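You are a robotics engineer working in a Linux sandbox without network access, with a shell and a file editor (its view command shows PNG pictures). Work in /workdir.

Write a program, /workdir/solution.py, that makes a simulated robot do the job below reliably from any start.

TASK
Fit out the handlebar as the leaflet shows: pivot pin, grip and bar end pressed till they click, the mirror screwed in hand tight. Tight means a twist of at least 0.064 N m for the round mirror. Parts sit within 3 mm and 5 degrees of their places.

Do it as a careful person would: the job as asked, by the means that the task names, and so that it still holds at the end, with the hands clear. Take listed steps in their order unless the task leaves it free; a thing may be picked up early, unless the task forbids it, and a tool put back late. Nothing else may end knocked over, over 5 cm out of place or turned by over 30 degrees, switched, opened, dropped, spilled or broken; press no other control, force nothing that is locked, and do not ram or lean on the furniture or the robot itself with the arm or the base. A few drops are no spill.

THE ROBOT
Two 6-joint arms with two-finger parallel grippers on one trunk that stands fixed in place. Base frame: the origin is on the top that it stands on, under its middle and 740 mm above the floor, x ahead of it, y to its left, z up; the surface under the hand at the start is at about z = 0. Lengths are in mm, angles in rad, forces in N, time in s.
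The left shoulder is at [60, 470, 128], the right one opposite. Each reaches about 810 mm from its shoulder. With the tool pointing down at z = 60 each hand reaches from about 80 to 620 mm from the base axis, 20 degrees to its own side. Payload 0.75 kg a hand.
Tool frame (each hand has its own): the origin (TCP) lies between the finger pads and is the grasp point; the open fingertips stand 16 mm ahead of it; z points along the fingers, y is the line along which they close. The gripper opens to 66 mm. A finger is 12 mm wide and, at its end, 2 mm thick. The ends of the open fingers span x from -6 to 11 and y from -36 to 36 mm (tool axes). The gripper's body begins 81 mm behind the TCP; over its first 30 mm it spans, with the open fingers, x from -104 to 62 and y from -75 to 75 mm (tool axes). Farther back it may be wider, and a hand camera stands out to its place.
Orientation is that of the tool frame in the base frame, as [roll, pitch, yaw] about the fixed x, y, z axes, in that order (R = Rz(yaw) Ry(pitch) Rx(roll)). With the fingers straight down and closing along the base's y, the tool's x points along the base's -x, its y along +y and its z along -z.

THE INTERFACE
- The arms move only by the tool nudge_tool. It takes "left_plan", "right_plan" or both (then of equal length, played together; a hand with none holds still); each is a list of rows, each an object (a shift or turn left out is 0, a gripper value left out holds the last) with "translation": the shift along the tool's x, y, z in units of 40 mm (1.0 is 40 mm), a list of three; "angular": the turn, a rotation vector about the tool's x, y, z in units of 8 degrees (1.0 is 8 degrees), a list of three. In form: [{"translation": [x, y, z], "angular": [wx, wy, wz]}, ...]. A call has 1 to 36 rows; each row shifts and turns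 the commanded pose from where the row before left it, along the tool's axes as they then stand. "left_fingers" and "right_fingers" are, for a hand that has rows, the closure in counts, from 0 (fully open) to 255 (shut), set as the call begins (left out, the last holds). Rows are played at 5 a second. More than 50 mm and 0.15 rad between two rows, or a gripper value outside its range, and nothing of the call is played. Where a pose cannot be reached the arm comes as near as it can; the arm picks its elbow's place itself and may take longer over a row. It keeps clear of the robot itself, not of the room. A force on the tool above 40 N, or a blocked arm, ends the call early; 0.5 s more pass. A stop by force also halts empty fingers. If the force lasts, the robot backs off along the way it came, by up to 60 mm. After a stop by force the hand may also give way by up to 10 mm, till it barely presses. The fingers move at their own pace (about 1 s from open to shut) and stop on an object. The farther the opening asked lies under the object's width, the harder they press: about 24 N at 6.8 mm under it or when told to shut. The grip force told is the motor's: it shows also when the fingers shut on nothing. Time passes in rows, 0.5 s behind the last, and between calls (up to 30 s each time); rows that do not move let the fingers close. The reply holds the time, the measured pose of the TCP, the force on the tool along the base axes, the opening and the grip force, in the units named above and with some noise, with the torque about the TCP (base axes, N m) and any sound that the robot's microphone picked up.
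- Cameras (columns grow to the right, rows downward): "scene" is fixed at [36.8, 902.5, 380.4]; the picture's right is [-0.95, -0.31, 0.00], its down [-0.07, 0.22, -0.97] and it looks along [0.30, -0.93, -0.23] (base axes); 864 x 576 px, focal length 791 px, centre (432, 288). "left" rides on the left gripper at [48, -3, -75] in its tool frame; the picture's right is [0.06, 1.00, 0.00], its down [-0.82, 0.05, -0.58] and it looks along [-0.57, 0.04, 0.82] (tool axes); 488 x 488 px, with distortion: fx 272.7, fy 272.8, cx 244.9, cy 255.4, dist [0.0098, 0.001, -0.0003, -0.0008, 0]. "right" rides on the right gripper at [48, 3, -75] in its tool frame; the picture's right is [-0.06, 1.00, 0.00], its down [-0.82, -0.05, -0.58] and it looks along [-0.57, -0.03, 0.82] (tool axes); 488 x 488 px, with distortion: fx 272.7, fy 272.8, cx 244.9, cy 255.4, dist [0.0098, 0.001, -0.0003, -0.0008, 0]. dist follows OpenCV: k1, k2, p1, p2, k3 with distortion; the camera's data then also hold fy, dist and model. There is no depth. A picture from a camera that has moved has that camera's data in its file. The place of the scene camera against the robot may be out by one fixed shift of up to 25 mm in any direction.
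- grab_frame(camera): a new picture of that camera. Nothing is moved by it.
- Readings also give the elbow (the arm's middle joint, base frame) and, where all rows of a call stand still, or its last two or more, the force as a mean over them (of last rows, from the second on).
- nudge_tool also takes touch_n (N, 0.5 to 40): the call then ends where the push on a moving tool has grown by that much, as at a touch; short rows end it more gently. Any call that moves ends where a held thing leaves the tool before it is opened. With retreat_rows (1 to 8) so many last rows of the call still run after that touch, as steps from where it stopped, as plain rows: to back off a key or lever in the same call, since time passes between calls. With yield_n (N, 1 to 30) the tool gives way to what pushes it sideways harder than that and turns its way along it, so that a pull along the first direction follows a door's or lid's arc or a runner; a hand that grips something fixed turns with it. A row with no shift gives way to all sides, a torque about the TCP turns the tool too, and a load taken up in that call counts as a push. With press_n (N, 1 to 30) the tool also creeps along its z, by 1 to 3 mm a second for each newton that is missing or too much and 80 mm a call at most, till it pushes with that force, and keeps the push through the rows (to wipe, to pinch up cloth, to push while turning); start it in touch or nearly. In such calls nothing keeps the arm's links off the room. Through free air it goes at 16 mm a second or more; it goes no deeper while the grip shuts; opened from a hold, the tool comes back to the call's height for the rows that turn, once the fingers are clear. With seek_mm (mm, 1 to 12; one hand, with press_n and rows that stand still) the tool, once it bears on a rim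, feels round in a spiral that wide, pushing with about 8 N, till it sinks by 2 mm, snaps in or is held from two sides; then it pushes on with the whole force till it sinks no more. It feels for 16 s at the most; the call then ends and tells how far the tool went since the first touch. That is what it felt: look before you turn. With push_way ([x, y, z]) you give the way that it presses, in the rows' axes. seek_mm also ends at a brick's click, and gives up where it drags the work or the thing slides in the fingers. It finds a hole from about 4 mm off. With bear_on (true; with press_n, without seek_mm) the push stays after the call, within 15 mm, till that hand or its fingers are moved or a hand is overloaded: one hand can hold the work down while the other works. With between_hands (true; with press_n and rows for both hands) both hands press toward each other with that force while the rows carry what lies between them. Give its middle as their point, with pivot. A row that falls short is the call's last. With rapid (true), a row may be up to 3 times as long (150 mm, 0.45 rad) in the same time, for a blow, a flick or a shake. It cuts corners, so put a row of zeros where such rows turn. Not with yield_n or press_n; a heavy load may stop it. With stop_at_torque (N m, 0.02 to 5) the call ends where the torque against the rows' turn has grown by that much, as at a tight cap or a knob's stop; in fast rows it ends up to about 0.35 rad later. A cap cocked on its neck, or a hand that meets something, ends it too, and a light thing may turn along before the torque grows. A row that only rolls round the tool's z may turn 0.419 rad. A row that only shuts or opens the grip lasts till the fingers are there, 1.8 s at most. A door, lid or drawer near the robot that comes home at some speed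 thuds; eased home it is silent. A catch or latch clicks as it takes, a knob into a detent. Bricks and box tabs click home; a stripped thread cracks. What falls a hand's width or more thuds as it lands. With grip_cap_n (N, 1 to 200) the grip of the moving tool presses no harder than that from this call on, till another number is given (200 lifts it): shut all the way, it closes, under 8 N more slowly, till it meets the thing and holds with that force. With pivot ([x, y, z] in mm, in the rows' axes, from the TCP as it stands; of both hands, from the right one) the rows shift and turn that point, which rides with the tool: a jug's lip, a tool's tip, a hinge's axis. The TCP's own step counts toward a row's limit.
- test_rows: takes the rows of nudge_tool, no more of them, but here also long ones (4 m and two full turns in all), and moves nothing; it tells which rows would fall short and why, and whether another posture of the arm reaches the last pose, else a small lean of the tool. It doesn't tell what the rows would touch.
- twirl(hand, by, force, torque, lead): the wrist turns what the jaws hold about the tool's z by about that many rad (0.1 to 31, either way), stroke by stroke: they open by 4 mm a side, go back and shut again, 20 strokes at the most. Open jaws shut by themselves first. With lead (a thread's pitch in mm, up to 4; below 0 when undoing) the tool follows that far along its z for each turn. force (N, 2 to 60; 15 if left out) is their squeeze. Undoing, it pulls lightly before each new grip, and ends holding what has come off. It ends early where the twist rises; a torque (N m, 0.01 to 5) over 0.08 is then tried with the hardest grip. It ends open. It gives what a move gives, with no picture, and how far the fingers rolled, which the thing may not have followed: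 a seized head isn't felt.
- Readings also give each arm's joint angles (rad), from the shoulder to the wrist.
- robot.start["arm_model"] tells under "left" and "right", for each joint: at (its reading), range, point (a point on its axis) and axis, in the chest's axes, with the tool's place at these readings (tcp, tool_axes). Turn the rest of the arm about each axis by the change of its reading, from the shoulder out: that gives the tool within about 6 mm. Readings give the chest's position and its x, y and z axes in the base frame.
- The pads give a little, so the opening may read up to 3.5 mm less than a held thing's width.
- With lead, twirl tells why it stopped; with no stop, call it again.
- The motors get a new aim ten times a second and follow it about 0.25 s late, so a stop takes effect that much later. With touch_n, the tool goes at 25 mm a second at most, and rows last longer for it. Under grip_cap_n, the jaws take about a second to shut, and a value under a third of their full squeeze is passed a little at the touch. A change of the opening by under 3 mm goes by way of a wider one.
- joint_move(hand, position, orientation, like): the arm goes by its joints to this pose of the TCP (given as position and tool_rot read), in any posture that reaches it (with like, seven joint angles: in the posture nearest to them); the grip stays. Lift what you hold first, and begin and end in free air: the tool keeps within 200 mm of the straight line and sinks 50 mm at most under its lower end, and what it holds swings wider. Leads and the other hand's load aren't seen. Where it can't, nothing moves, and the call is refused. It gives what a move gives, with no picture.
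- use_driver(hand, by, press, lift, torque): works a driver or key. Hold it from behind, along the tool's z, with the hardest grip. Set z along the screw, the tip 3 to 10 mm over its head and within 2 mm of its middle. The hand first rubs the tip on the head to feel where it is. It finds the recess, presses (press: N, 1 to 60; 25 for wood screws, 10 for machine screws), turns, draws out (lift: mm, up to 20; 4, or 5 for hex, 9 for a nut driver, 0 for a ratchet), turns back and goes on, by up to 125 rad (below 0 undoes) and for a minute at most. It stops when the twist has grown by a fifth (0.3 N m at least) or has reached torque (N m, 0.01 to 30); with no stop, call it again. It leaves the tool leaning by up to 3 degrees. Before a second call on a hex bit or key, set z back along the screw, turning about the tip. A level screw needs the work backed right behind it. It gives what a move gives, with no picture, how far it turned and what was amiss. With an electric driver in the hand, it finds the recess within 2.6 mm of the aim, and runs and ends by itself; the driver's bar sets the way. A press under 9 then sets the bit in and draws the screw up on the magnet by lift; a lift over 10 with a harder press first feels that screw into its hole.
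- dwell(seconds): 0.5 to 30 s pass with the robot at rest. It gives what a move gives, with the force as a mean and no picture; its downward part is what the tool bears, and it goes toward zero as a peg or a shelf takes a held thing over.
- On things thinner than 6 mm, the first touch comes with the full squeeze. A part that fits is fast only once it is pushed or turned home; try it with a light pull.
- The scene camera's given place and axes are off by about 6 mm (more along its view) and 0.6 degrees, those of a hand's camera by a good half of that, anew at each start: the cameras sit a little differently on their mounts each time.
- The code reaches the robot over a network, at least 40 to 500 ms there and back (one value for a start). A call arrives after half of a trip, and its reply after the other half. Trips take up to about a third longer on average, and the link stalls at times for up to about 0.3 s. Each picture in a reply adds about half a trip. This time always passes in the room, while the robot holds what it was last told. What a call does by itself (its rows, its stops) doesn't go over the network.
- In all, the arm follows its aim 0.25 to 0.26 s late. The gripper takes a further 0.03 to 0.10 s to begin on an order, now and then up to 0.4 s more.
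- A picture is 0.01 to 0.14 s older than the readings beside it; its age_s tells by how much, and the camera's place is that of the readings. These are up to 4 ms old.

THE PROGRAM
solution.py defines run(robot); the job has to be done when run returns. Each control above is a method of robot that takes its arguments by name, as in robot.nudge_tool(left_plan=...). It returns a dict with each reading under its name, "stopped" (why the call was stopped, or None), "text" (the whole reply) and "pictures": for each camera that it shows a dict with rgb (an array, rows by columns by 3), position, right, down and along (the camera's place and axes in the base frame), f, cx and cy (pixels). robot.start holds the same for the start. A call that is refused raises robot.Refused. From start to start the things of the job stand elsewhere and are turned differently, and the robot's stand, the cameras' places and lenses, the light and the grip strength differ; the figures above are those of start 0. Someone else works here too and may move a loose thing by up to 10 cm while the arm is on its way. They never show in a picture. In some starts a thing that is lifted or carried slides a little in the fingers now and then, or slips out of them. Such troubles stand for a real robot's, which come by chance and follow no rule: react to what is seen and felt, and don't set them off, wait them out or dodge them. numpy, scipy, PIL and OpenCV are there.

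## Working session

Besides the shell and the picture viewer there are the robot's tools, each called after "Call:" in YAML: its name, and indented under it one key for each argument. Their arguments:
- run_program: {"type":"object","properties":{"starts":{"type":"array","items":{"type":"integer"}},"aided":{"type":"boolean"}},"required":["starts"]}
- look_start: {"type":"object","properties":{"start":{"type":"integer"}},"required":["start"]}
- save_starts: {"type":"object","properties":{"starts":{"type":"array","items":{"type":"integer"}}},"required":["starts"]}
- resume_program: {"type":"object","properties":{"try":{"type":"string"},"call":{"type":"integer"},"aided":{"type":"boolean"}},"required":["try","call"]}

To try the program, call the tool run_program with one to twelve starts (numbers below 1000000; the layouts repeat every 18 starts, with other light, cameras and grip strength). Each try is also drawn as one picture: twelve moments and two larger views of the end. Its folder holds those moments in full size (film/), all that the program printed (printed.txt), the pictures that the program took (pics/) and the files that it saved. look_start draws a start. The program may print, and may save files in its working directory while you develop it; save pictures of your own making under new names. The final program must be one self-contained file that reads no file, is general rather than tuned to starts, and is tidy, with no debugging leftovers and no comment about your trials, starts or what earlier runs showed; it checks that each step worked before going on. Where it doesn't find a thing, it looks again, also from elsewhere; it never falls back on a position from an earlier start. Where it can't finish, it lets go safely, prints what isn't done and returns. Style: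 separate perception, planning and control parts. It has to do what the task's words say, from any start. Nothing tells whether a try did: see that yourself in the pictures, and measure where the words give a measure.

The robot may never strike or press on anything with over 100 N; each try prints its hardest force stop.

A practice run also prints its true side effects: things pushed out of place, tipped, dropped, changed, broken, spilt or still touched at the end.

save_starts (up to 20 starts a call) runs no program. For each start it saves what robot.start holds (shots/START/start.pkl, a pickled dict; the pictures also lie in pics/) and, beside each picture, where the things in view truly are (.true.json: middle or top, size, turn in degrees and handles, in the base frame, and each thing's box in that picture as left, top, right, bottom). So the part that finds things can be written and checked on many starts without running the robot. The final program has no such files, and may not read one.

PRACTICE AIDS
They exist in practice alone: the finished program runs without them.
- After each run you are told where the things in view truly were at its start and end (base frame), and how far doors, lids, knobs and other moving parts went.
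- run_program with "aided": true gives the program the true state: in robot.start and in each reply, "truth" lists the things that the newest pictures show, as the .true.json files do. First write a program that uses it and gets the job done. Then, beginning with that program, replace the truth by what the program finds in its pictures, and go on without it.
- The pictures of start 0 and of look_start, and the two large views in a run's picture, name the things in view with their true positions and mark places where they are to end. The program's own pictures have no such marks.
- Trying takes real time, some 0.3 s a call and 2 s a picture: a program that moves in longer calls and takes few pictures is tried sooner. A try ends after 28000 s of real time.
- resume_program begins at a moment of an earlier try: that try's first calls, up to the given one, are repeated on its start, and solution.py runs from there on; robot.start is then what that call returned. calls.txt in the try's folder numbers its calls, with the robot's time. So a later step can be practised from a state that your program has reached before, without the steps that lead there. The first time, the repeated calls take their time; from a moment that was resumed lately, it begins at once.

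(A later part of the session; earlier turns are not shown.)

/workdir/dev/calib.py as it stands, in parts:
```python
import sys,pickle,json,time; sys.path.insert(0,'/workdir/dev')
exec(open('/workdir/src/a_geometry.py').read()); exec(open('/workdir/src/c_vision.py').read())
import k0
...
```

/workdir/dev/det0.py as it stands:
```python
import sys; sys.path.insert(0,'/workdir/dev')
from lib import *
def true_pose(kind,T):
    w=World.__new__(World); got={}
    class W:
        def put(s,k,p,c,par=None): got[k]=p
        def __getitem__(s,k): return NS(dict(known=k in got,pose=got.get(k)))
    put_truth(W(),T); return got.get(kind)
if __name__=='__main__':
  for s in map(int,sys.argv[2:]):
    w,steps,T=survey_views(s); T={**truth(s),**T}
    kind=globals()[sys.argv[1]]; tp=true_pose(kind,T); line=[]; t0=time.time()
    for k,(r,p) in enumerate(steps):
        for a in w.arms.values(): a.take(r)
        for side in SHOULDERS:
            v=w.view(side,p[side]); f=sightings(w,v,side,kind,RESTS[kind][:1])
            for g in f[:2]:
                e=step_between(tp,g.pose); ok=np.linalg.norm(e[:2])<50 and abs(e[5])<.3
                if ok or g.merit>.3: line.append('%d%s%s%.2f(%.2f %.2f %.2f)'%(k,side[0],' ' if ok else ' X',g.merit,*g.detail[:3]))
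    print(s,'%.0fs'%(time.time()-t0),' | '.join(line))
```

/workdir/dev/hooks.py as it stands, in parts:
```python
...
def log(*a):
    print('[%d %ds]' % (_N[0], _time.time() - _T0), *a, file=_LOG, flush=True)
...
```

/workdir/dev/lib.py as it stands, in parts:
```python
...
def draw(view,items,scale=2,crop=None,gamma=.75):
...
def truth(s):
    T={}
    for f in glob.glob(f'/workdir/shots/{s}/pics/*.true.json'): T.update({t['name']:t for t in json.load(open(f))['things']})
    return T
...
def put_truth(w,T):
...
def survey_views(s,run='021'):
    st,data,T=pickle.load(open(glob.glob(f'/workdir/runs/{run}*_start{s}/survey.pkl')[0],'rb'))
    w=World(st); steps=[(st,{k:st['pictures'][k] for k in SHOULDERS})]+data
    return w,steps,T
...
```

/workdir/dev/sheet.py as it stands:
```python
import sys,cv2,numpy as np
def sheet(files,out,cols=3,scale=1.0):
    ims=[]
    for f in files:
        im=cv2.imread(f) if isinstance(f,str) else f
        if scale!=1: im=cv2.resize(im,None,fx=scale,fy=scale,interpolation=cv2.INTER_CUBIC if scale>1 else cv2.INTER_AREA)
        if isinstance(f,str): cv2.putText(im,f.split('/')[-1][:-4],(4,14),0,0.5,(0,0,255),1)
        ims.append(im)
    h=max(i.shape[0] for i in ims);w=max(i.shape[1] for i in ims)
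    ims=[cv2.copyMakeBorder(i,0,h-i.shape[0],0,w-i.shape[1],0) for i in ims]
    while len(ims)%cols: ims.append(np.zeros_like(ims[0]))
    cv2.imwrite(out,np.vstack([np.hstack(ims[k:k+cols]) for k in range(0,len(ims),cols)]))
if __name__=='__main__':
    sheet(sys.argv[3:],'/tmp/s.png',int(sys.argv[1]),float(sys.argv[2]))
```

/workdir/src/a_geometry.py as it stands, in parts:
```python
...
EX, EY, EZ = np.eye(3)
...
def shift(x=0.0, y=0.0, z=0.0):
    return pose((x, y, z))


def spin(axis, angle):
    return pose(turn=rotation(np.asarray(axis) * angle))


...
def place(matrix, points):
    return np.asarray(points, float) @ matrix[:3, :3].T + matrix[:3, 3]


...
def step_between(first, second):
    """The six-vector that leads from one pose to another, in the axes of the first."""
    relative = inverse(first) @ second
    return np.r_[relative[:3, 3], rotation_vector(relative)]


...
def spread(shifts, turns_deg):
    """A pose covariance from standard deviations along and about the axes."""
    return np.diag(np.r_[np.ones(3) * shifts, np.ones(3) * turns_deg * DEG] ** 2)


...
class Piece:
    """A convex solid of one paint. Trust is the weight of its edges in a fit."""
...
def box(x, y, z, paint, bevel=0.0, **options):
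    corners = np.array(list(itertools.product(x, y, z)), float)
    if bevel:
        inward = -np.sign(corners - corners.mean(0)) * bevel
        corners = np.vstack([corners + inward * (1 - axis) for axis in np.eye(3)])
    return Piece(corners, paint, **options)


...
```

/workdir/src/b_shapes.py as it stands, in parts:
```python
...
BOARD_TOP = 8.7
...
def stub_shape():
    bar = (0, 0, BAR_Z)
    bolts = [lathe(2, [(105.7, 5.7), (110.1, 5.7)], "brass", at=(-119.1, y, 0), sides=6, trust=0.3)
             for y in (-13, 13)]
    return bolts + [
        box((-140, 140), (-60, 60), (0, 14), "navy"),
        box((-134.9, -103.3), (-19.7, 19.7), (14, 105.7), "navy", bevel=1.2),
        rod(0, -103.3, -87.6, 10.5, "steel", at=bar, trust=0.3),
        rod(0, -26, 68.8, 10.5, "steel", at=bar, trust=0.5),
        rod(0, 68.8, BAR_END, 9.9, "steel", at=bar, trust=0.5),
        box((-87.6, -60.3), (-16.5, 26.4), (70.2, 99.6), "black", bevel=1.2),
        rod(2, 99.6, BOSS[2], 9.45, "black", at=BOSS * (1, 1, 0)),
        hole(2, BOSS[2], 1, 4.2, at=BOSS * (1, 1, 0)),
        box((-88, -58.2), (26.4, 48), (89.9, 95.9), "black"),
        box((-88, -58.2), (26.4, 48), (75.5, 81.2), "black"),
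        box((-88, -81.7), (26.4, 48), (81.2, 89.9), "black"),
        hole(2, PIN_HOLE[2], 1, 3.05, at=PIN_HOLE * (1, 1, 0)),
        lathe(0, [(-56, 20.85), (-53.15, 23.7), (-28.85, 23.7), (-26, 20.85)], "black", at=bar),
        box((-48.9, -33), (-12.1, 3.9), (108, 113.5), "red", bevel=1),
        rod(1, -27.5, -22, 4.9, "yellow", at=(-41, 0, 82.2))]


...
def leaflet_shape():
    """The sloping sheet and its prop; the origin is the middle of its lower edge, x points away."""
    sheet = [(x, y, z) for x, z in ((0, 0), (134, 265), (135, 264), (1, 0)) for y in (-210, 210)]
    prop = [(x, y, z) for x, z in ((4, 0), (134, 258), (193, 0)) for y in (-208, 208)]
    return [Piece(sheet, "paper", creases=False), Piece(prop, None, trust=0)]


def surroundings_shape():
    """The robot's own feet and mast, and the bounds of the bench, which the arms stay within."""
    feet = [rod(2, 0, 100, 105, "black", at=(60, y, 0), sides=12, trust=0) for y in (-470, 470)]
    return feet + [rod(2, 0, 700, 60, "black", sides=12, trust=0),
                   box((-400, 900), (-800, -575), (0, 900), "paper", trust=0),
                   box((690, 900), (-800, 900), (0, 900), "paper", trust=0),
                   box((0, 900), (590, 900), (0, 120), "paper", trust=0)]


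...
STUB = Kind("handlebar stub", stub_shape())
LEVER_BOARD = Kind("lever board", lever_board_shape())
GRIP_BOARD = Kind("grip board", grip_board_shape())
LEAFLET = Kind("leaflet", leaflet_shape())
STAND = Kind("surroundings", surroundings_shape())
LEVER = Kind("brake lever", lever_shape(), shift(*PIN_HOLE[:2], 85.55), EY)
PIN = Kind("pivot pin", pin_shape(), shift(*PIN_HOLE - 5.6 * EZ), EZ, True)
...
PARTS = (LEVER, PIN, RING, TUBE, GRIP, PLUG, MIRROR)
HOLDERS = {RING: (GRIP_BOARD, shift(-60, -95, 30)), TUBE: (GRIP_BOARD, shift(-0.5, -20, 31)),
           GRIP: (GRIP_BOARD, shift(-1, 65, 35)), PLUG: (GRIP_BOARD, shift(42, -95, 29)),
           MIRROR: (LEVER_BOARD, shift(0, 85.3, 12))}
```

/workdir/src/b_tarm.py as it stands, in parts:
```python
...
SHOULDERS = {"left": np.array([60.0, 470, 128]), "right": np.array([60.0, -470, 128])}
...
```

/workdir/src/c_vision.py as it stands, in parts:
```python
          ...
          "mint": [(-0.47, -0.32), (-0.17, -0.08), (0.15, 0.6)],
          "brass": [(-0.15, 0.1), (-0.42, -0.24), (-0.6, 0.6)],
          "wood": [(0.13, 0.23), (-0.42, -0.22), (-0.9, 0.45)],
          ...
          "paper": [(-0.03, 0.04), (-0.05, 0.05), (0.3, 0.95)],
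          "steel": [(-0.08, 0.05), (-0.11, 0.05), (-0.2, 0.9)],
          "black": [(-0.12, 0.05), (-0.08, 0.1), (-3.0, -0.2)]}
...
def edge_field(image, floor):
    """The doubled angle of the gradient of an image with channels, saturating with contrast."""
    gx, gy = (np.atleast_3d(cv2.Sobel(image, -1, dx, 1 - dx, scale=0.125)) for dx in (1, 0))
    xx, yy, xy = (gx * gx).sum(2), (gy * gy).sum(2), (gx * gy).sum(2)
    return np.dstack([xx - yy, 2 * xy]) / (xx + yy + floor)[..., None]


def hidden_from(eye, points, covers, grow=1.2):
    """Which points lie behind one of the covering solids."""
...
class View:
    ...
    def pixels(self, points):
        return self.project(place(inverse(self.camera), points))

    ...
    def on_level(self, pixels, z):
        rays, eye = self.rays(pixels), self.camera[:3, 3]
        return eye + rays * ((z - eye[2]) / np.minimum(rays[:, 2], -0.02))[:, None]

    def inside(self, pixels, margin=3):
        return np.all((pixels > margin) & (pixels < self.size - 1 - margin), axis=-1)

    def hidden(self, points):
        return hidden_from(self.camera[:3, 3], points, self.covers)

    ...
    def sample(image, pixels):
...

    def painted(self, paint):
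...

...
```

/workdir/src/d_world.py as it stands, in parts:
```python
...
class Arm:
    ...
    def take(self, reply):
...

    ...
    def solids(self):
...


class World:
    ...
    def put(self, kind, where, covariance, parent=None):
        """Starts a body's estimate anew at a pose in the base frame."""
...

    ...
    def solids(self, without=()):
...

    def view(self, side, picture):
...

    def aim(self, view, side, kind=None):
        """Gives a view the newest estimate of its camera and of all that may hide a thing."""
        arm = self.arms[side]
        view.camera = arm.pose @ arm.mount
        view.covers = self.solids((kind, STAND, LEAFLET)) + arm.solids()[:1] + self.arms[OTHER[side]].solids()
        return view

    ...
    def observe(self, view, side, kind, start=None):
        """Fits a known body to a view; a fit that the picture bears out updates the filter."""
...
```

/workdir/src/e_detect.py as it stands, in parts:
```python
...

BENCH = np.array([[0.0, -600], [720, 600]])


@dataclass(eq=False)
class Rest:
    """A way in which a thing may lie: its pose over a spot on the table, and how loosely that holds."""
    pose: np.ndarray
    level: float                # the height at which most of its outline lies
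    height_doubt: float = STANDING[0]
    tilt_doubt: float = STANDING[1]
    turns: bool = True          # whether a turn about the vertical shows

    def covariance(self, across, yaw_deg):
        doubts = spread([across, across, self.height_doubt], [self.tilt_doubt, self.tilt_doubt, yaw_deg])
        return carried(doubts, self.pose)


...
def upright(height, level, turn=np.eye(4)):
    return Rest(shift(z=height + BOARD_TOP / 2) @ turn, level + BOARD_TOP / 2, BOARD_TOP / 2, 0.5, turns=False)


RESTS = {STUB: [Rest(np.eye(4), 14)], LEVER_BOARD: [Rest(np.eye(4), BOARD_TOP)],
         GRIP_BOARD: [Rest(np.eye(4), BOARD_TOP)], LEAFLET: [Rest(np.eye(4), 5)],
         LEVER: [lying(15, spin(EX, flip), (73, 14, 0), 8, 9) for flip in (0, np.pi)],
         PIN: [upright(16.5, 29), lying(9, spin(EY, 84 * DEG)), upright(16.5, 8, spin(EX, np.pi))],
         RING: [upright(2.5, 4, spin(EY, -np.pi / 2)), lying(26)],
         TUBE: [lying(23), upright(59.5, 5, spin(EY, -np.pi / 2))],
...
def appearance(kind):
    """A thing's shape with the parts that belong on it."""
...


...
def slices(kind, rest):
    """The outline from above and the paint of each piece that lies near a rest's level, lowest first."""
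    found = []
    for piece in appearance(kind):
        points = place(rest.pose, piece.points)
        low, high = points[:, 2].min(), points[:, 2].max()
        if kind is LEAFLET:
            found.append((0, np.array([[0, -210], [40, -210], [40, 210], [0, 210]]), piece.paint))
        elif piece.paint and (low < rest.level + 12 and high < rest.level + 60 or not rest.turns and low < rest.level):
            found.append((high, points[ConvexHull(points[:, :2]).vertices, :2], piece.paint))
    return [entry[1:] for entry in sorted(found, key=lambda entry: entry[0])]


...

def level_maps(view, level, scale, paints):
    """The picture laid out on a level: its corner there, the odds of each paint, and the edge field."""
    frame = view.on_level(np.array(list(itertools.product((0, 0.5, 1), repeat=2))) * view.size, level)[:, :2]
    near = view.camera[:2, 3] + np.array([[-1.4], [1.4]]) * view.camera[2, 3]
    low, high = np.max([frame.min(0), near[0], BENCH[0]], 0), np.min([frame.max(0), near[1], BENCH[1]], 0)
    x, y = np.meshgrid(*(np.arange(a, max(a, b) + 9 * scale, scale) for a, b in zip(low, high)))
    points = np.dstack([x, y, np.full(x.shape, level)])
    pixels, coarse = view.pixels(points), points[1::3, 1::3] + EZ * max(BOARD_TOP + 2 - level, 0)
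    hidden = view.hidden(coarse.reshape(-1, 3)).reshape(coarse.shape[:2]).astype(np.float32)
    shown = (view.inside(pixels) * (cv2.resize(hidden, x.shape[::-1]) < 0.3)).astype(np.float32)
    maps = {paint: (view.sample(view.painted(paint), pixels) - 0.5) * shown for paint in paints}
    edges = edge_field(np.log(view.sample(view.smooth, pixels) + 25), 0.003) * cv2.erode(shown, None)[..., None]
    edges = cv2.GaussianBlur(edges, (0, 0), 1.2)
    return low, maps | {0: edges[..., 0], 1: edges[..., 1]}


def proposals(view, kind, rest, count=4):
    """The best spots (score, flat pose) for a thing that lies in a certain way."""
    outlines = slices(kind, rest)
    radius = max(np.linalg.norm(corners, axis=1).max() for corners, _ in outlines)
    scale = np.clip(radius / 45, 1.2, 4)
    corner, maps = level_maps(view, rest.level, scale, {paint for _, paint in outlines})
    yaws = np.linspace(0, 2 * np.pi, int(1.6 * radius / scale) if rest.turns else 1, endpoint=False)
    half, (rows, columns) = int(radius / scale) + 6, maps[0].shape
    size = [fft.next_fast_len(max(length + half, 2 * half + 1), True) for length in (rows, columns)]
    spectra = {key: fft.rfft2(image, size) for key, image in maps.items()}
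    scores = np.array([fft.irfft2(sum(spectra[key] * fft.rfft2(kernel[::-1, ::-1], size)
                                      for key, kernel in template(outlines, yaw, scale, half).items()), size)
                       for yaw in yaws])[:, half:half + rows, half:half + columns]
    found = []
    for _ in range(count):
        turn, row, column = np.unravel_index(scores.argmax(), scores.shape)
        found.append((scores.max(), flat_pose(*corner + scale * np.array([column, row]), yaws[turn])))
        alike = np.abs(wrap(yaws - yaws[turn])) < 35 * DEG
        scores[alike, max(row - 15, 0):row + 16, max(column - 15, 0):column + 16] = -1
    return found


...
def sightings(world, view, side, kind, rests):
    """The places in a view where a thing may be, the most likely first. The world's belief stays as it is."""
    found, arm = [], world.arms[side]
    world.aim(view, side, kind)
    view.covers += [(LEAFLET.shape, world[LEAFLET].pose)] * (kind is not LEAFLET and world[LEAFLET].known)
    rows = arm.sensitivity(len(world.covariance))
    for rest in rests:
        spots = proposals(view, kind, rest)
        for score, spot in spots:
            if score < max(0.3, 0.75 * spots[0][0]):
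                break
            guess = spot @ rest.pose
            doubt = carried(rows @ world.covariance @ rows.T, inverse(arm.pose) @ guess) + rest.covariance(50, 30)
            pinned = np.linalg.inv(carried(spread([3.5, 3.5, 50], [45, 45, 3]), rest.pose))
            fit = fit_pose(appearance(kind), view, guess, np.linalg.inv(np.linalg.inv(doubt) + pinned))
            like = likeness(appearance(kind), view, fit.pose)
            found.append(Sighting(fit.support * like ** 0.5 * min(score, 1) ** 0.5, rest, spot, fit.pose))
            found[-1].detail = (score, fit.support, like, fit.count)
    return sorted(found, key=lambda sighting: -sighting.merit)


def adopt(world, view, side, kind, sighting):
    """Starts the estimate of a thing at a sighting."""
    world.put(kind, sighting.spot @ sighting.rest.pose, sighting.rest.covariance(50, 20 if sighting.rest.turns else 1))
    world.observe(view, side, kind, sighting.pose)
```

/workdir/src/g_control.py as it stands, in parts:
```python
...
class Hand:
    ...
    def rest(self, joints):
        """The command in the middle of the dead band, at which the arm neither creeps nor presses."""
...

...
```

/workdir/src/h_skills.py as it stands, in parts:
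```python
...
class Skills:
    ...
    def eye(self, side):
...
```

View /tmp/s.png

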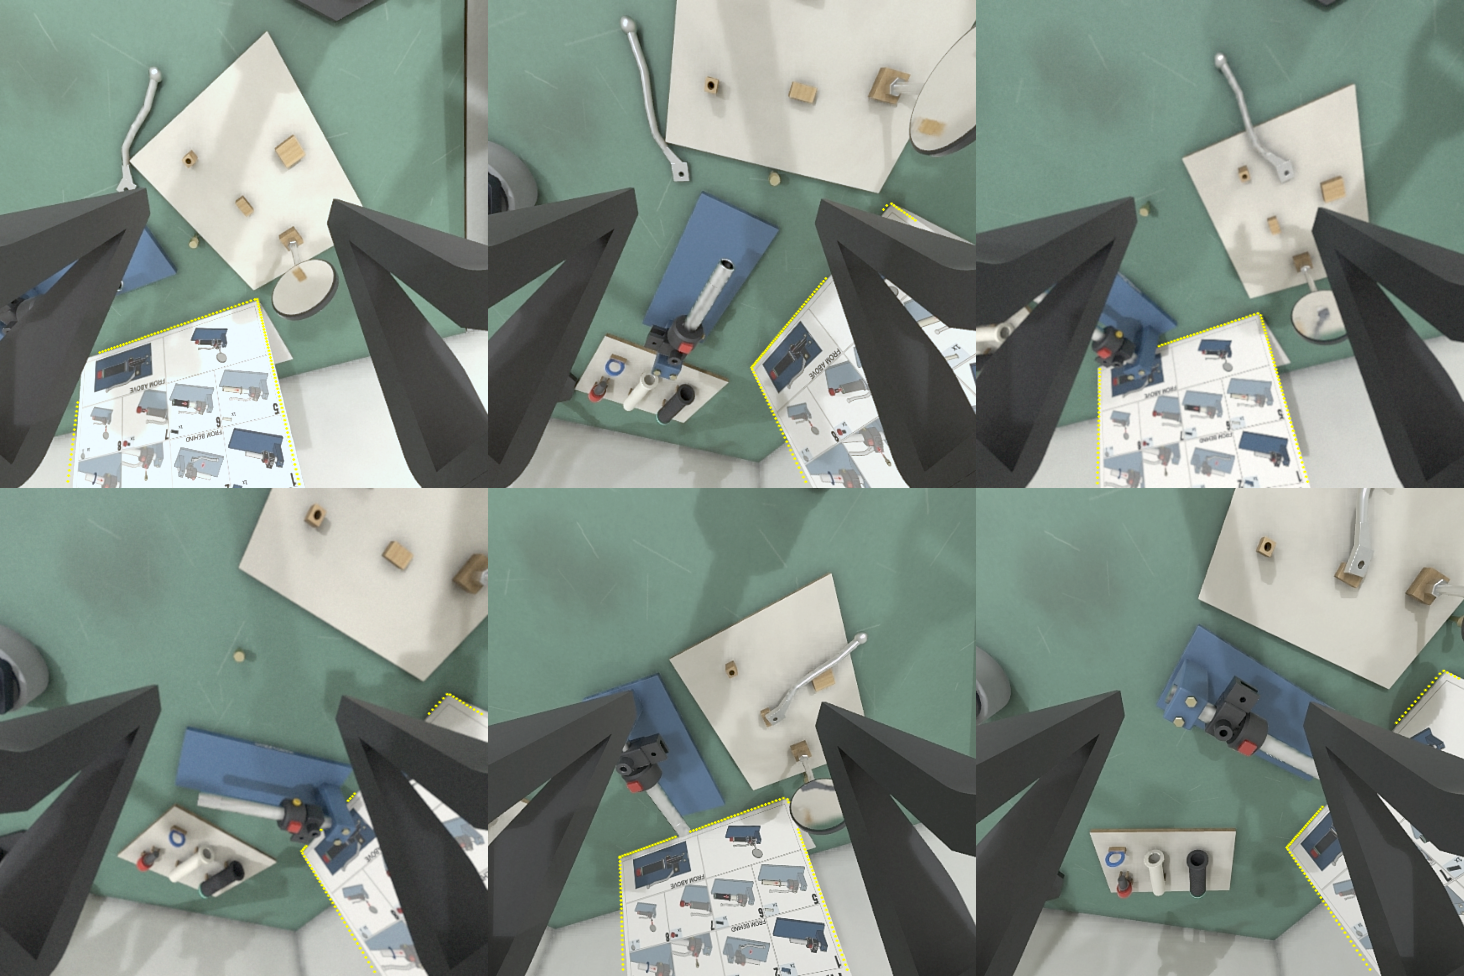

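```bash
cd /workdir; cat > /tmp/a.py <<'EOF'
import sys; sys.path.insert(0,'/workdir/dev')
from det0 import *
ims=[];stats={}
for s in range(9):
    w,steps,T=survey_views(s); T={**truth(s),**T}; put_truth(w,T)
    for k in (1,2,3,4):
        r,p=steps[k]
        for a in w.arms.values(): a.take(r)
        for side in SHOULDERS:
            v=w.view(side,p[side])
            for kind in (STUB,LEVER_BOARD,GRIP_BOARD): w.observe(v,side,kind)
            if side=='left':
                for kind in (LEVER,PIN):
                    if not w[kind].known: continue
                    f=w.observe(v,side,kind)
                    if f.support>.5 and f.count>(60 if kind is LEVER else 15):
                        pts=place(w[kind].pose,[pc.centre for pc in kind.shape if pc.paint] if kind is LEVER else [(0,0,16),(2,0,16),(0,0,10)]); pts=pts[~v.hidden(pts)]; px=v.pixels(pts); px=px[v.inside(px)]
                        if len(px):
                            c=v.sample(v.smooth,px[None])[0]; L=np.log(c+8); stats.setdefault((kind.name,s),[]).extend(np.c_[L[:,0]-L[:,1],L[:,2]-L[:,1],np.log((c.mean(1)+8)/118)])
                pts=place(w[LEVER_BOARD].pose,[(x,y,9) for x in(-90,90) for y in (-120,0,120)]); pts=pts[~v.hidden(pts)]; px=v.pixels(pts); px=px[v.inside(px)]
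                if len(px): c=v.sample(v.smooth,px[None])[0]; L=np.log(c+8); stats.setdefault(('board',s),[]).extend(np.c_[L[:,0]-L[:,1],L[:,2]-L[:,1],np.log((c.mean(1)+8)/118)])
            if k==2 and side=='left' and s in (0,1,3,6):
                w.observe(v,side,LEAFLET)
                t,y=np.meshgrid(np.arange(297,0,-1.),np.arange(210,-210,-1.),indexing='ij'); P=place(w[LEAFLET].pose,np.dstack([t*134/297,y,t*265/297]))
                ims.append(np.clip(v.sample(v.rgb,v.pixels(P)),0,255).astype('uint8')[...,::-1].copy())
for k in sorted(stats): a=np.array(stats[k]); print(k,len(a),*[np.percentile(a[:,i],(15,50,85)).round(2) for i in range(3)])
sheet(ims,'/tmp/s.png',4)
EOF
python /tmp/a.py
```

```text
('brake lever', 0) 13 [-0.04 -0.02 -0.01] [-0.03 -0.03 -0.02] [0.36 0.4  0.53]
('brake lever', 2) 6 [-0.01 -0.01 -0.  ] [-0.04 -0.03 -0.02] [0.38 0.4  0.52]
('brake lever', 3) 14 [-0.08 -0.04 -0.03] [-0.08 -0.05 -0.03] [-0.32  0.27  0.45]
('brake lever', 4) 13 [0.   0.   0.01] [-0.03 -0.02  0.  ] [0.43 0.49 0.69]
('brake lever', 5) 18 [-0.01 -0.01  0.  ] [-0.05 -0.03 -0.  ] [0.18 0.42 0.57]
('brake lever', 6) 5 [-0.04 -0.02 -0.01] [-0.05 -0.02 -0.01] [0.06 0.21 0.46]
('brake lever', 7) 7 [-0.01  0.    0.02] [-0.06 -0.05 -0.04] [0.15 0.39 0.52]
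('brake lever', 8) 7 [-0.03 -0.02 -0.02] [-0.04 -0.02  0.01] [0.34 0.45 0.64]
('pivot pin', 0) 6 [0.03 0.03 0.04] [-0.3  -0.29 -0.28] [0.35 0.36 0.36]
('pivot pin', 2) 3 [0.04 0.04 0.05] [-0.27 -0.27 -0.26] [0.48 0.48 0.48]
('pivot pin', 4) 6 [0.05 0.05 0.06] [-0.29 -0.28 -0.26] [0.29 0.34 0.37]
('pivot pin', 7) 12 [0.04 0.05 0.06] [-0.3  -0.29 -0.27] [0.29 0.33 0.36]
('pivot pin', 8) 12 [0.03 0.04 0.04] [-0.29 -0.28 -0.26] [0.25 0.39 0.5 ]
```

View /tmp/s.png

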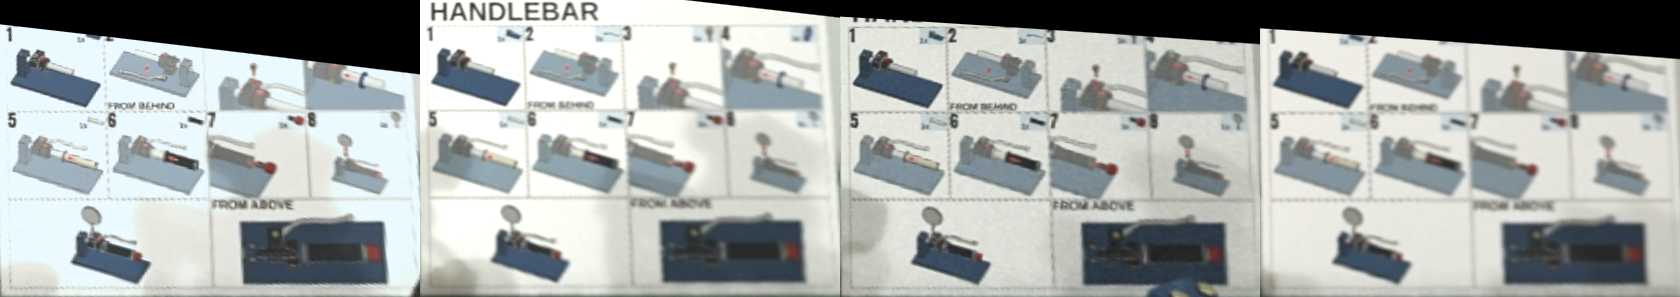

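```bash
cd /workdir; python - <<'EOF'
p='src/b_shapes.py'; s=open(p).read()
a=s.index('    """The sloping sheet and its prop'); b=s.index('def surroundings_shape')
s=s[:a]+'''    """The sloping sheet, its large picture and its prop. The origin is mid lower edge, x points away."""
    slope = spin(EY, -np.arctan2(265, 134))
    sheet = place(slope, box((0, 297), (-210, 210), (-1, 0), None).points)
    picture = place(slope, box((14, 75), (-176, -32), (0.1, 0.2), None).points)
    prop = [(x, y, z) for x, z in ((6, 0), (134, 252), (193, 0)) for y in (-206, 206)]
    return [Piece(sheet, "paper", creases=False), Piece(picture, "navy", creases=False), Piece(prop, "paper", trust=0)]


'''+s[b:]
s=s.replace('''"paper", trust=0),
                   box((690''','''"paper", trust=0),
                   box((690''')
open(p,'w').write(s)
p='src/c_vision.py'; s=open(p).read()
s=s.replace('"brass": [(-0.15, 0.1), (-0.42, -0.24), (-0.6, 0.6)]','"brass": [(-0.12, 0.08), (-0.42, -0.24), (-0.6, 0.6)]')
s=s.replace('"steel": [(-0.08, 0.05), (-0.11, 0.05), (-0.2, 0.9)]','"steel": [(-0.07, 0.01), (-0.045, 0.05), (-0.3, 0.9)]')
open(p,'w').write(s)
p='src/e_detect.py'; s=open(p).read()
s=s.replace("    turns: bool = True          # whether a turn about the vertical shows\n","    swing: float = np.pi        # how far it may be turned either way; 0 where a turn does not show\n")
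s=s.replace("0.5, turns=False)","0.5, swing=0)").replace("LEAFLET: [Rest(np.eye(4), 5)]","LEAFLET: [Rest(np.eye(4), 5, swing=0.6)]")
s=s.replace('''        if kind is LEAFLET:
            found.append((0, np.array([[0, -210], [40, -210], [40, 210], [0, 210]]), piece.paint))
        elif piece.paint and (low < rest.level + 12 and high < rest.level + 60 or not rest.turns and low < rest.level):
''','''        if piece.paint and low < rest.level + 12 and (high < rest.level + 60 or not rest.swing):
''')
s=s.replace('''    found = []
    for piece in appearance(kind):''','''    if kind is LEAFLET:
        return [(np.array([[0, -210], [40, -210], [40, 210], [0, 210]]), "paper")]
    found = []
    for piece in appearance(kind):''')
s=s.replace("def level_maps(view, level, scale, paints):","def level_maps(view, level, floor, scale, paints):")
s=s.replace("points[1::3, 1::3] + EZ * max(BOARD_TOP + 2 - level, 0)","points[1::3, 1::3] + EZ * (floor - level)")
s=s.replace("    corner, maps = level_maps(view, rest.level, scale, {paint for _, paint in outlines})","""    floor = max(rest.level, BOARD_TOP + 2) if kind in PARTS else BOARD_TOP
    corner, maps = level_maps(view, rest.level, floor, scale, {paint for _, paint in outlines})""")
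s=s.replace("np.linspace(0, 2 * np.pi, int(1.6 * radius / scale) if rest.turns else 1, endpoint=False)","np.linspace(-rest.swing, rest.swing, int(0.5 * rest.swing * radius / scale) + 1, endpoint=False)")
s=s.replace("20 if sighting.rest.turns else 1","20 if sighting.rest.swing else 1")
s=s.replace('''    world.aim(view, side, kind)
    view.covers += [(LEAFLET.shape, world[LEAFLET].pose)] * (kind is not LEAFLET and world[LEAFLET].known)
''','''    world.aim(view, side, kind)
''')
s=s.replace('''    world.observe(view, side, kind, sighting.pose)
''','''    world.observe(view, side, kind, sighting.pose)
    for part, (board, where) in HOLDERS.items():
        if board is kind and not world[part].known:
            world.put(part, world[kind].pose @ where, spread(1, 0.7), world[kind])
''')
open(p,'w').write(s)
p='src/d_world.py'; s=open(p).read()
s=s.replace("self.solids((kind, STAND, LEAFLET))","self.solids((kind, STAND))")
open(p,'w').write(s)
EOF
cat > dev/det1.py <<'EOF'
import sys; sys.path.insert(0,'/workdir/dev')
from det0 import *
FIX=(GRIP_BOARD,LEVER_BOARD,STUB,LEAFLET)
def err(kind,T,p):
    tp=true_pose(kind,T)
    if tp is None: return '?',0
    c=shift(73,14) if kind is LEVER else np.eye(4)
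    e=step_between(tp@c,p@c); return (' ' if np.linalg.norm(e[:2])<45 and (np.linalg.norm(e[3:])<.6 or kind is PIN) else 'X'),e
for s in map(int,sys.argv[1:]):
    w,steps,T=survey_views(s); T={**truth(s),**T}; line=[]; t0=time.time(); crops=[]
    for k in (0,2,3,1,4):
        r,p=steps[k]
        for a in w.arms.values(): a.take(r)
        vs={side:w.view(side,p[side]) for side in SHOULDERS}
        for kind in FIX:
            if not w[kind].known:
                f=[(g.merit,side,g) for side,v in vs.items() for g in sightings(w,v,side,kind,RESTS[kind])[:1]]
                if f:
                    m,side,g=max(f,key=lambda t:t[0]); line.append('%s %d%s%s%.2f'%(kind.name[:5],k,side[0],err(kind,T,g.pose)[0],m))
                    if m>.58: adopt(w,vs[side],side,kind,g)
            if w[kind].known:
                for side,v in vs.items(): w.observe(v,side,kind)
    print(s,'%.0fs'%(time.time()-t0),' | '.join(line), '| err',*[np.abs(err(k,T,w[k].pose)[1][:2]).max().round() for k in FIX if w[k].known])
    pickle.dump((w,steps,T),open(f'/tmp/w{s}.pkl','wb')) if 0 else 0
    for kind in (LEVER,PIN):
        line=[]
        for k in (1,2,3,4):
            r,p=steps[k]
            for a in w.arms.values(): a.take(r)
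            for side in SHOULDERS:
                v=w.view(side,p[side])
                for b in FIX: w[b].known and w.observe(v,side,b)
                for g in sightings(w,v,side,kind,RESTS[kind][:2])[:2]:
                    o=err(kind,T,g.pose)[0]
                    if o!='X' or g.merit>.45: line.append('%d%s%s%.2f(%.1f %.2f %.2f)'%(k,side[0],o,g.merit,*g.detail[:3]))
                    if o=='X' and g.merit>.45: im=draw(v,[(kind.shape,g.pose)],1,200); cv2.putText(im,line[-1][:7],(2,14),0,.5,(0,0,255)); cv2.imwrite(f'/tmp/f_{s}_{len(crops)}.png',im); crops.append(1)
        print('   ',kind.name,' | '.join(line))
EOF
rm -f /tmp/f_*.png; export OMP_NUM_THREADS=1 OPENBLAS_NUM_THREADS=1; python dev/det1.py 0 1 2 3 > /tmp/o1 &  python dev/det1.py 4 5 6 7 > /tmp/o2; wait; cat /tmp/o1 /tmp/o2 | sed 's/([^)]*)//g'; ls /tmp/f_*.png | wc -l
```

```text
0 12s grip  0r 0.72 | lever 0l 0.59 | handl 0rX0.34 | leafl 0lX0.19 | handl 2l 0.53 | leafl 2l 0.68 | handl 3l 0.80 | err 12.0 3.0 5.0 2.0
    brake lever 1rX0.47 | 1rX0.46 | 2l 0.67 | 2rX0.56 | 2rX0.56 | 3l 0.83 | 3lX0.49 | 4rX0.51 | 4rX0.51
    pivot pin 1l 0.75 | 1l 0.47 | 2l 0.78 | 2l 0.70 | 3l 0.76 | 3l 0.57 | 3r 0.73 | 4l 0.85 | 4l 0.49
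1 11s grip  0r 0.77 | lever 0l 0.52 | handl 0l 0.66 | leafl 0l 0.53 | lever 2l 0.74 | leafl 2l 0.62 | err 16.0 5.0 9.0 8.0
    brake lever 2lX0.58 | 2lX0.54 | 2rX0.60 | 2rX0.55 | 3lX0.52 | 3lX0.46 | 3rX0.57 | 4rX0.53
    pivot pin 2l 0.85 | 2l 0.48
2 13s grip  0r 0.77 | lever 0l 0.59 | handl 0r 0.50 | handl 2r 0.53 | leafl 2l 0.54 | handl 3l 0.69 | leafl 3r 0.42 | leafl 4l 0.59 | err 6.0 3.0 5.0 4.0
    brake lever 1lX0.51 | 1rX0.62 | 2l 0.70 | 2rX0.59 | 2rX0.58 | 4lX0.49 | 4rX0.51 | 4rX0.50
    pivot pin 1l 0.52 | 1l 0.25 | 2l 0.51 | 2l 0.38 | 3l 0.70 | 3r 0.65 | 3r 0.54
3 12s grip  0r 0.76 | lever 0lX0.18 | handl 0l 0.71 | leafl 0lX0.52 | lever 2lX0.83 | leafl 2lX0.69 | err 19.0 31.0 54.0 54.0
    brake lever 1lX0.56 | 1lX0.51 | 2l 0.60 | 2rX0.68 | 2rX0.63 | 3l 0.64 | 4rX0.57 | 4rX0.51
    pivot pin 2l 0.71 | 2l 0.50 | 3l 0.60 | 3lX0.52
4 11s grip  0rX0.81 | lever 0l 0.61 | handl 0r 0.50 | leafl 0lX0.25 | handl 2r 0.61 | leafl 2r 0.68 | err 17.0 10.0 20.0 25.0
    brake lever 1rX0.48 | 2lX0.58 | 2lX0.58 | 2rX0.60 | 2rX0.58 | 3lX0.61 | 3lX0.57 | 4rX0.61 | 4rX0.52
    pivot pin 2l 0.56 | 2l 0.39 | 3l 0.54 | 3r 0.49
5 11s grip  0r 0.71 | lever 0l 0.55 | handl 0l 0.87 | leafl 0l 0.62 | lever 2l 0.75 | err 6.0 2.0 3.0 2.0
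    brake lever 1l 0.59 | 1lX0.56 | 2lX0.66 | 2lX0.61 | 2rX0.66 | 2rX0.54 | 3lX0.55 | 3lX0.47 | 4lX0.51 | 4lX0.45 | 4rX0.55 | 4rX0.53
    pivot pin 4l 0.78 | 4l 0.54
6 9s grip  0r 0.85 | lever 0lX0.24 | handl 0l 0.68 | leafl 0l 0.73 | lever 2l 0.71 | err 2.0 8.0 4.0 8.0
    brake lever 1rX0.64 | 1rX0.53 | 2l 0.67 | 2rX0.62 | 2rX0.58 | 3lX0.59 | 3lX0.58 | 3r 0.62 | 3rX0.47 | 4rX0.53
    pivot pin 1l 0.78 | 1l 0.50 | 2l 0.86 | 2l 0.38 | 3lX0.51 | 3lX0.47 | 3rX0.46
7 12s grip  0r 0.69 | lever 0l 0.54 | handl 0l 0.86 | leafl 0l 0.58 | lever 2l 0.71 | err 13.0 1.0 4.0 10.0
    brake lever 1lX0.47 | 2lX0.63 | 2lX0.61 | 2rX0.67 | 2rX0.63 | 3lX0.60 | 3lX0.58 | 4rX0.58 | 4rX0.56
    pivot pin 1l 0.58 | 1l 0.38 | 2l 0.71 | 2l 0.60 | 3l 0.77 | 3lX0.50 | 3r 0.86 | 3r 0.60 | 4l 0.73 | 4l 0.39
70
```

```bash
cd /workdir; python dev/sheet.py 9 0.9 $(ls /tmp/f_[1457]_*.png | head -36); grep -A1 "^[147] " /tmp/o1 /tmp/o2 | grep brake | cut -c1-330
```

```text
/tmp/o1-    brake lever 2lX0.58(0.6 0.73 0.98) | 2lX0.54(0.7 0.69 0.93) | 2rX0.60(0.7 0.72 1.00) | 2rX0.55(0.7 0.66 1.00) | 3lX0.52(0.7 0.64 0.97) | 3lX0.46(0.7 0.60 0.84) | 3rX0.57(0.6 0.72 1.00) | 4rX0.53(0.6 0.74 0.85)
/tmp/o2-    brake lever 1rX0.48(0.5 0.72 0.91) | 2lX0.58(0.6 0.73 0.99) | 2lX0.58(0.6 0.73 0.99) | 2rX0.60(0.7 0.74 1.00) | 2rX0.58(0.6 0.74 0.99) | 3lX0.61(0.7 0.76 1.00) | 3lX0.57(0.6 0.72 0.98) | 4rX0.61(0.6 0.80 0.94) | 4rX0.52(0.6 0.71 0.89)
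/tmp/o2-    brake lever 1lX0.47(0.6 0.64 0.90) | 2lX0.63(0.7 0.75 1.00) | 2lX0.61(0.7 0.74 0.99) | 2rX0.67(0.7 0.81 1.00) | 2rX0.63(0.7 0.75 0.99) | 3lX0.60(0.7 0.72 0.98) | 3lX0.58(0.7 0.73 0.97) | 4rX0.58(0.6 0.76 0.96) | 4rX0.56(0.6 0.78 0.92)
```

View /tmp/s.png

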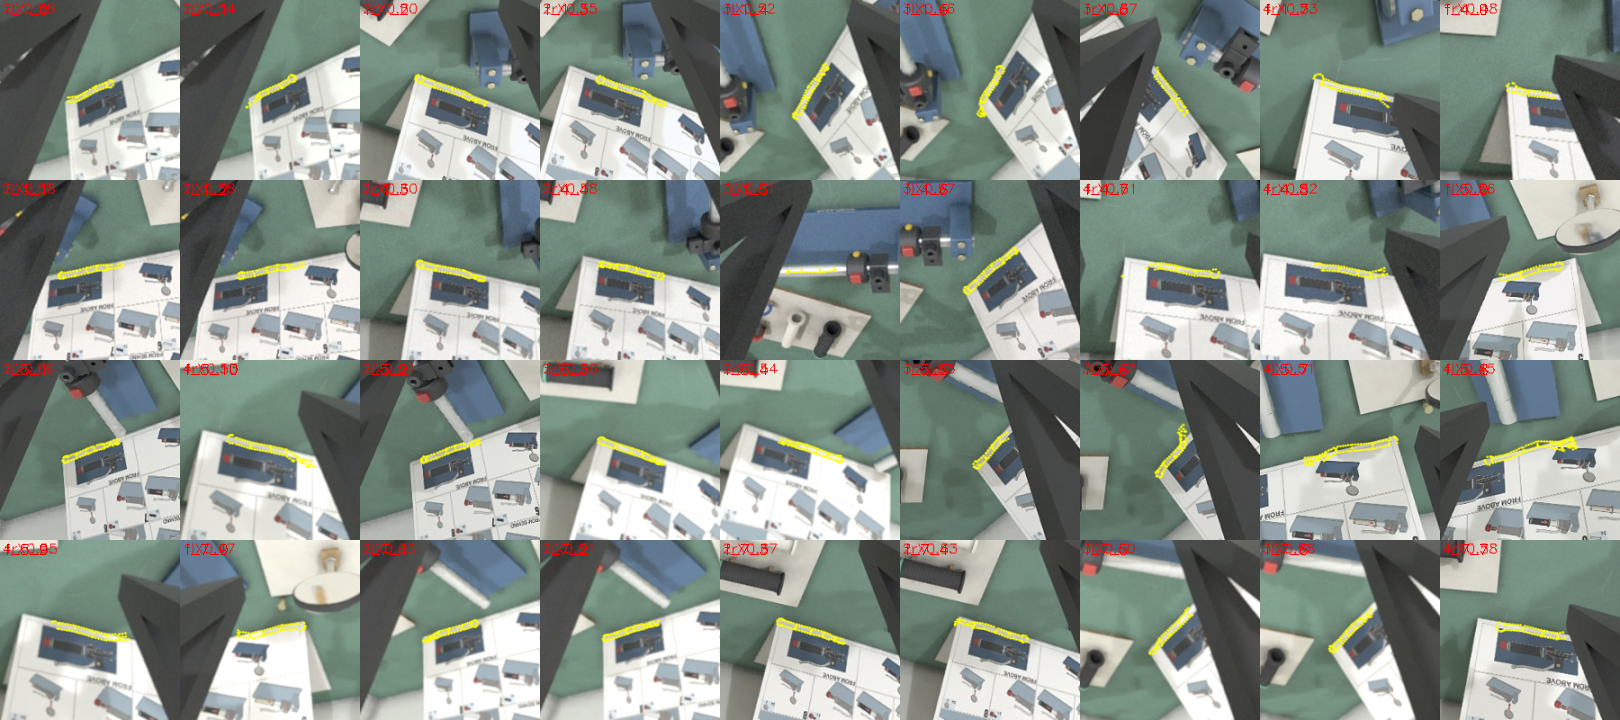

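```bash
cd /workdir; python - <<'EOF'
p='src/e_detect.py'; s=open(p).read()
a=s.index('def level_maps'); b=s.index('def proposals')
s=s[:a]+'''def level_maps(view, level, scale, paints, masks):
    """The picture laid out on a level, less what shows the masks: its corner, paint odds and edge field."""
    eye = view.camera[:3, 3]
    frame = view.on_level(np.array(list(itertools.product((0, 0.5, 1), repeat=2))) * view.size, level)[:, :2]
    low = np.max([frame.min(0), eye[:2] - 1.4 * eye[2], BENCH[0]], axis=0)
    high = np.min([frame.max(0), eye[:2] + 1.4 * eye[2], BENCH[1]], axis=0)
    x, y = np.meshgrid(*(np.arange(a, max(a, b) + 9 * scale, scale) for a, b in zip(low, high)))
    points = np.dstack([x, y, np.full(x.shape, level)])
    pixels, ground = view.pixels(points), eye + (points[1::3, 1::3] - eye) * eye[2] / (eye[2] - level)
    masked = hidden_from(eye, ground.reshape(-1, 3), masks, 2.5).reshape(ground.shape[:2]).astype(np.float32)
    shown = (view.inside(pixels) * (cv2.resize(masked, x.shape[::-1]) < 0.3)).astype(np.float32)
    maps = {paint: (view.sample(view.painted(paint), pixels) - 0.5) * shown for paint in paints}
    edges = edge_field(np.log(view.sample(view.smooth, pixels) + 25), 0.003) * cv2.erode(shown, None)[..., None]
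    edges = cv2.GaussianBlur(edges, (0, 0), 1.2)
    return low, maps | {0: edges[..., 0], 1: edges[..., 1]}


'''+s[b:]
s=s.replace('''    floor = max(rest.level, BOARD_TOP + 2) if kind in PARTS else BOARD_TOP
    corner, maps = level_maps(view, rest.level, floor, scale, {paint for _, paint in outlines})''','''    masks = [([piece for piece in shape if kind not in PARTS or piece not in SLABS], where) for shape, where in view.covers]
    corner, maps = level_maps(view, rest.level, scale, {paint for _, paint in outlines}, masks)''')
s=s.replace('''BENCH = np.array([[0.0, -600], [720, 600]])
''','''BENCH = np.array([[0.0, -600], [720, 600]])
SLABS = [kind.shape[0] for kind in (STUB, LEVER_BOARD, GRIP_BOARD)]        # what a part may lie on
''')
open(p,'w').write(s)
p='src/b_shapes.py'; s=open(p).read()
s=s.replace('''    return bolts + [
        box((-140, 140), (-60, 60), (0, 14), "navy"),
''','''    return [
        box((-140, 140), (-60, 60), (0, 14), "navy"),
        *bolts,
''')
open(p,'w').write(s)
s=open('dev/det1.py').read()
s=s.replace("for b in FIX: w[b].known and w.observe(v,side,b)","sup=[(lambda f:'%.2f/%d'%(f.support,f.count))(w.observe(v,side,b)) for b in FIX if w[b].known]\n                if s==3 and kind is PIN: print('  ',k,side,sup)")
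open('dev/det1.py','w').write(s)
EOF
rm -f /tmp/f_*.png; export OMP_NUM_THREADS=1 OPENBLAS_NUM_THREADS=1; python dev/det1.py 0 1 2 3 > /tmp/o1 &  python dev/det1.py 4 5 6 7 8 > /tmp/o2; wait; cat /tmp/o1 /tmp/o2 | grep -v "^[0-9]" | sed '/pivot/s/([^)]*)//g'; ls /tmp/f_*.png | wc -l
```

```text
    brake lever 1rX0.49(0.6 0.64 0.97) | 1rX0.46(0.6 0.67 0.73) | 2l 0.66(1.0 0.73 0.82) | 3l 0.84(1.3 0.88 0.92)
    pivot pin 1l 0.77 | 1l 0.47 | 2l 0.78 | 2l 0.68 | 3l 0.76 | 3l 0.57 | 3r 0.75 | 4l 0.85 | 4l 0.49
    brake lever 1rX0.47(0.6 0.60 0.96) | 2l 0.53(0.8 0.67 0.84)
    pivot pin 2l 0.85 | 2l 0.52
    brake lever 2l 0.66(0.9 0.70 0.97)
    pivot pin 1l 0.52 | 1l 0.27 | 2l 0.36 | 3l 0.70 | 3r 0.65 | 3r 0.54
    brake lever 1rX0.51(0.7 0.63 0.97) | 2l 0.59(1.3 0.61 0.95) | 2rX0.65(0.8 0.76 0.96) | 2rX0.60(0.7 0.72 0.99) | 3l 0.64(1.3 0.73 0.78) | 4rX0.57(0.8 0.68 0.84) | 4rX0.54(0.8 0.66 0.79)
   1 left ['0.00/0', '0.95/128', '0.81/84', '0.82/93']
   1 right ['0.99/99', '0.00/0', '0.42/72', '0.18/92']
   2 left ['0.00/0', '0.93/246', '0.80/209', '0.90/130']
   2 right ['0.99/174', '0.00/0', '0.13/223', '0.25/110']
   3 left ['0.77/80', '0.93/92', '0.82/351', '0.81/93']
   3 right ['0.99/112', '0.45/172', '0.19/364', '0.31/36']
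   4 left ['0.00/0', '0.95/121', '0.81/280', '0.66/132']
   4 right ['0.97/91', '0.00/0', '0.21/208', '0.51/152']
    pivot pin 2l 0.72 | 2l 0.56 | 3l 0.61 | 3lX0.53
    brake lever 2l 0.51(0.5 0.74 0.97) | 3lX0.64(0.5 0.89 1.00) | 3lX0.62(0.5 0.85 1.00)
    pivot pin 2l 0.57 | 2l 0.37 | 3lX0.58 | 3l 0.45 | 3r 0.49 | 3r 0.39
    brake lever 1l 0.58(0.6 0.77 0.95)
    pivot pin 4l 0.74 | 4l 0.51
    brake lever 2l 0.57(1.3 0.60 0.89) | 3l 0.39(0.8 0.60 0.56)
    pivot pin 1l 0.78 | 1l 0.36 | 2l 0.86 | 2l 0.41 | 3lX0.51 | 3lX0.46
    brake lever 2l 0.56(0.8 0.68 0.88)
    pivot pin 1l 0.64 | 1l 0.59 | 2l 0.71 | 2l 0.60 | 3l 0.78 | 3l 0.38 | 3r 0.86 | 3r 0.64 | 4l 0.73 | 4l 0.42
    brake lever 2l 0.80(1.2 0.81 0.96) | 3l 0.61(0.6 0.82 0.93)
    pivot pin 1l 0.61 | 1l 0.37 | 2l 0.60 | 2l 0.53 | 3l 0.51 | 3r 0.62 | 3r 0.51 | 4l 0.59 | 4l 0.29
14
```

```bash
cd /workdir; python dev/sheet.py 7 0.9 $(ls /tmp/f_*.png | head -14)
```

```text
(no output)
```

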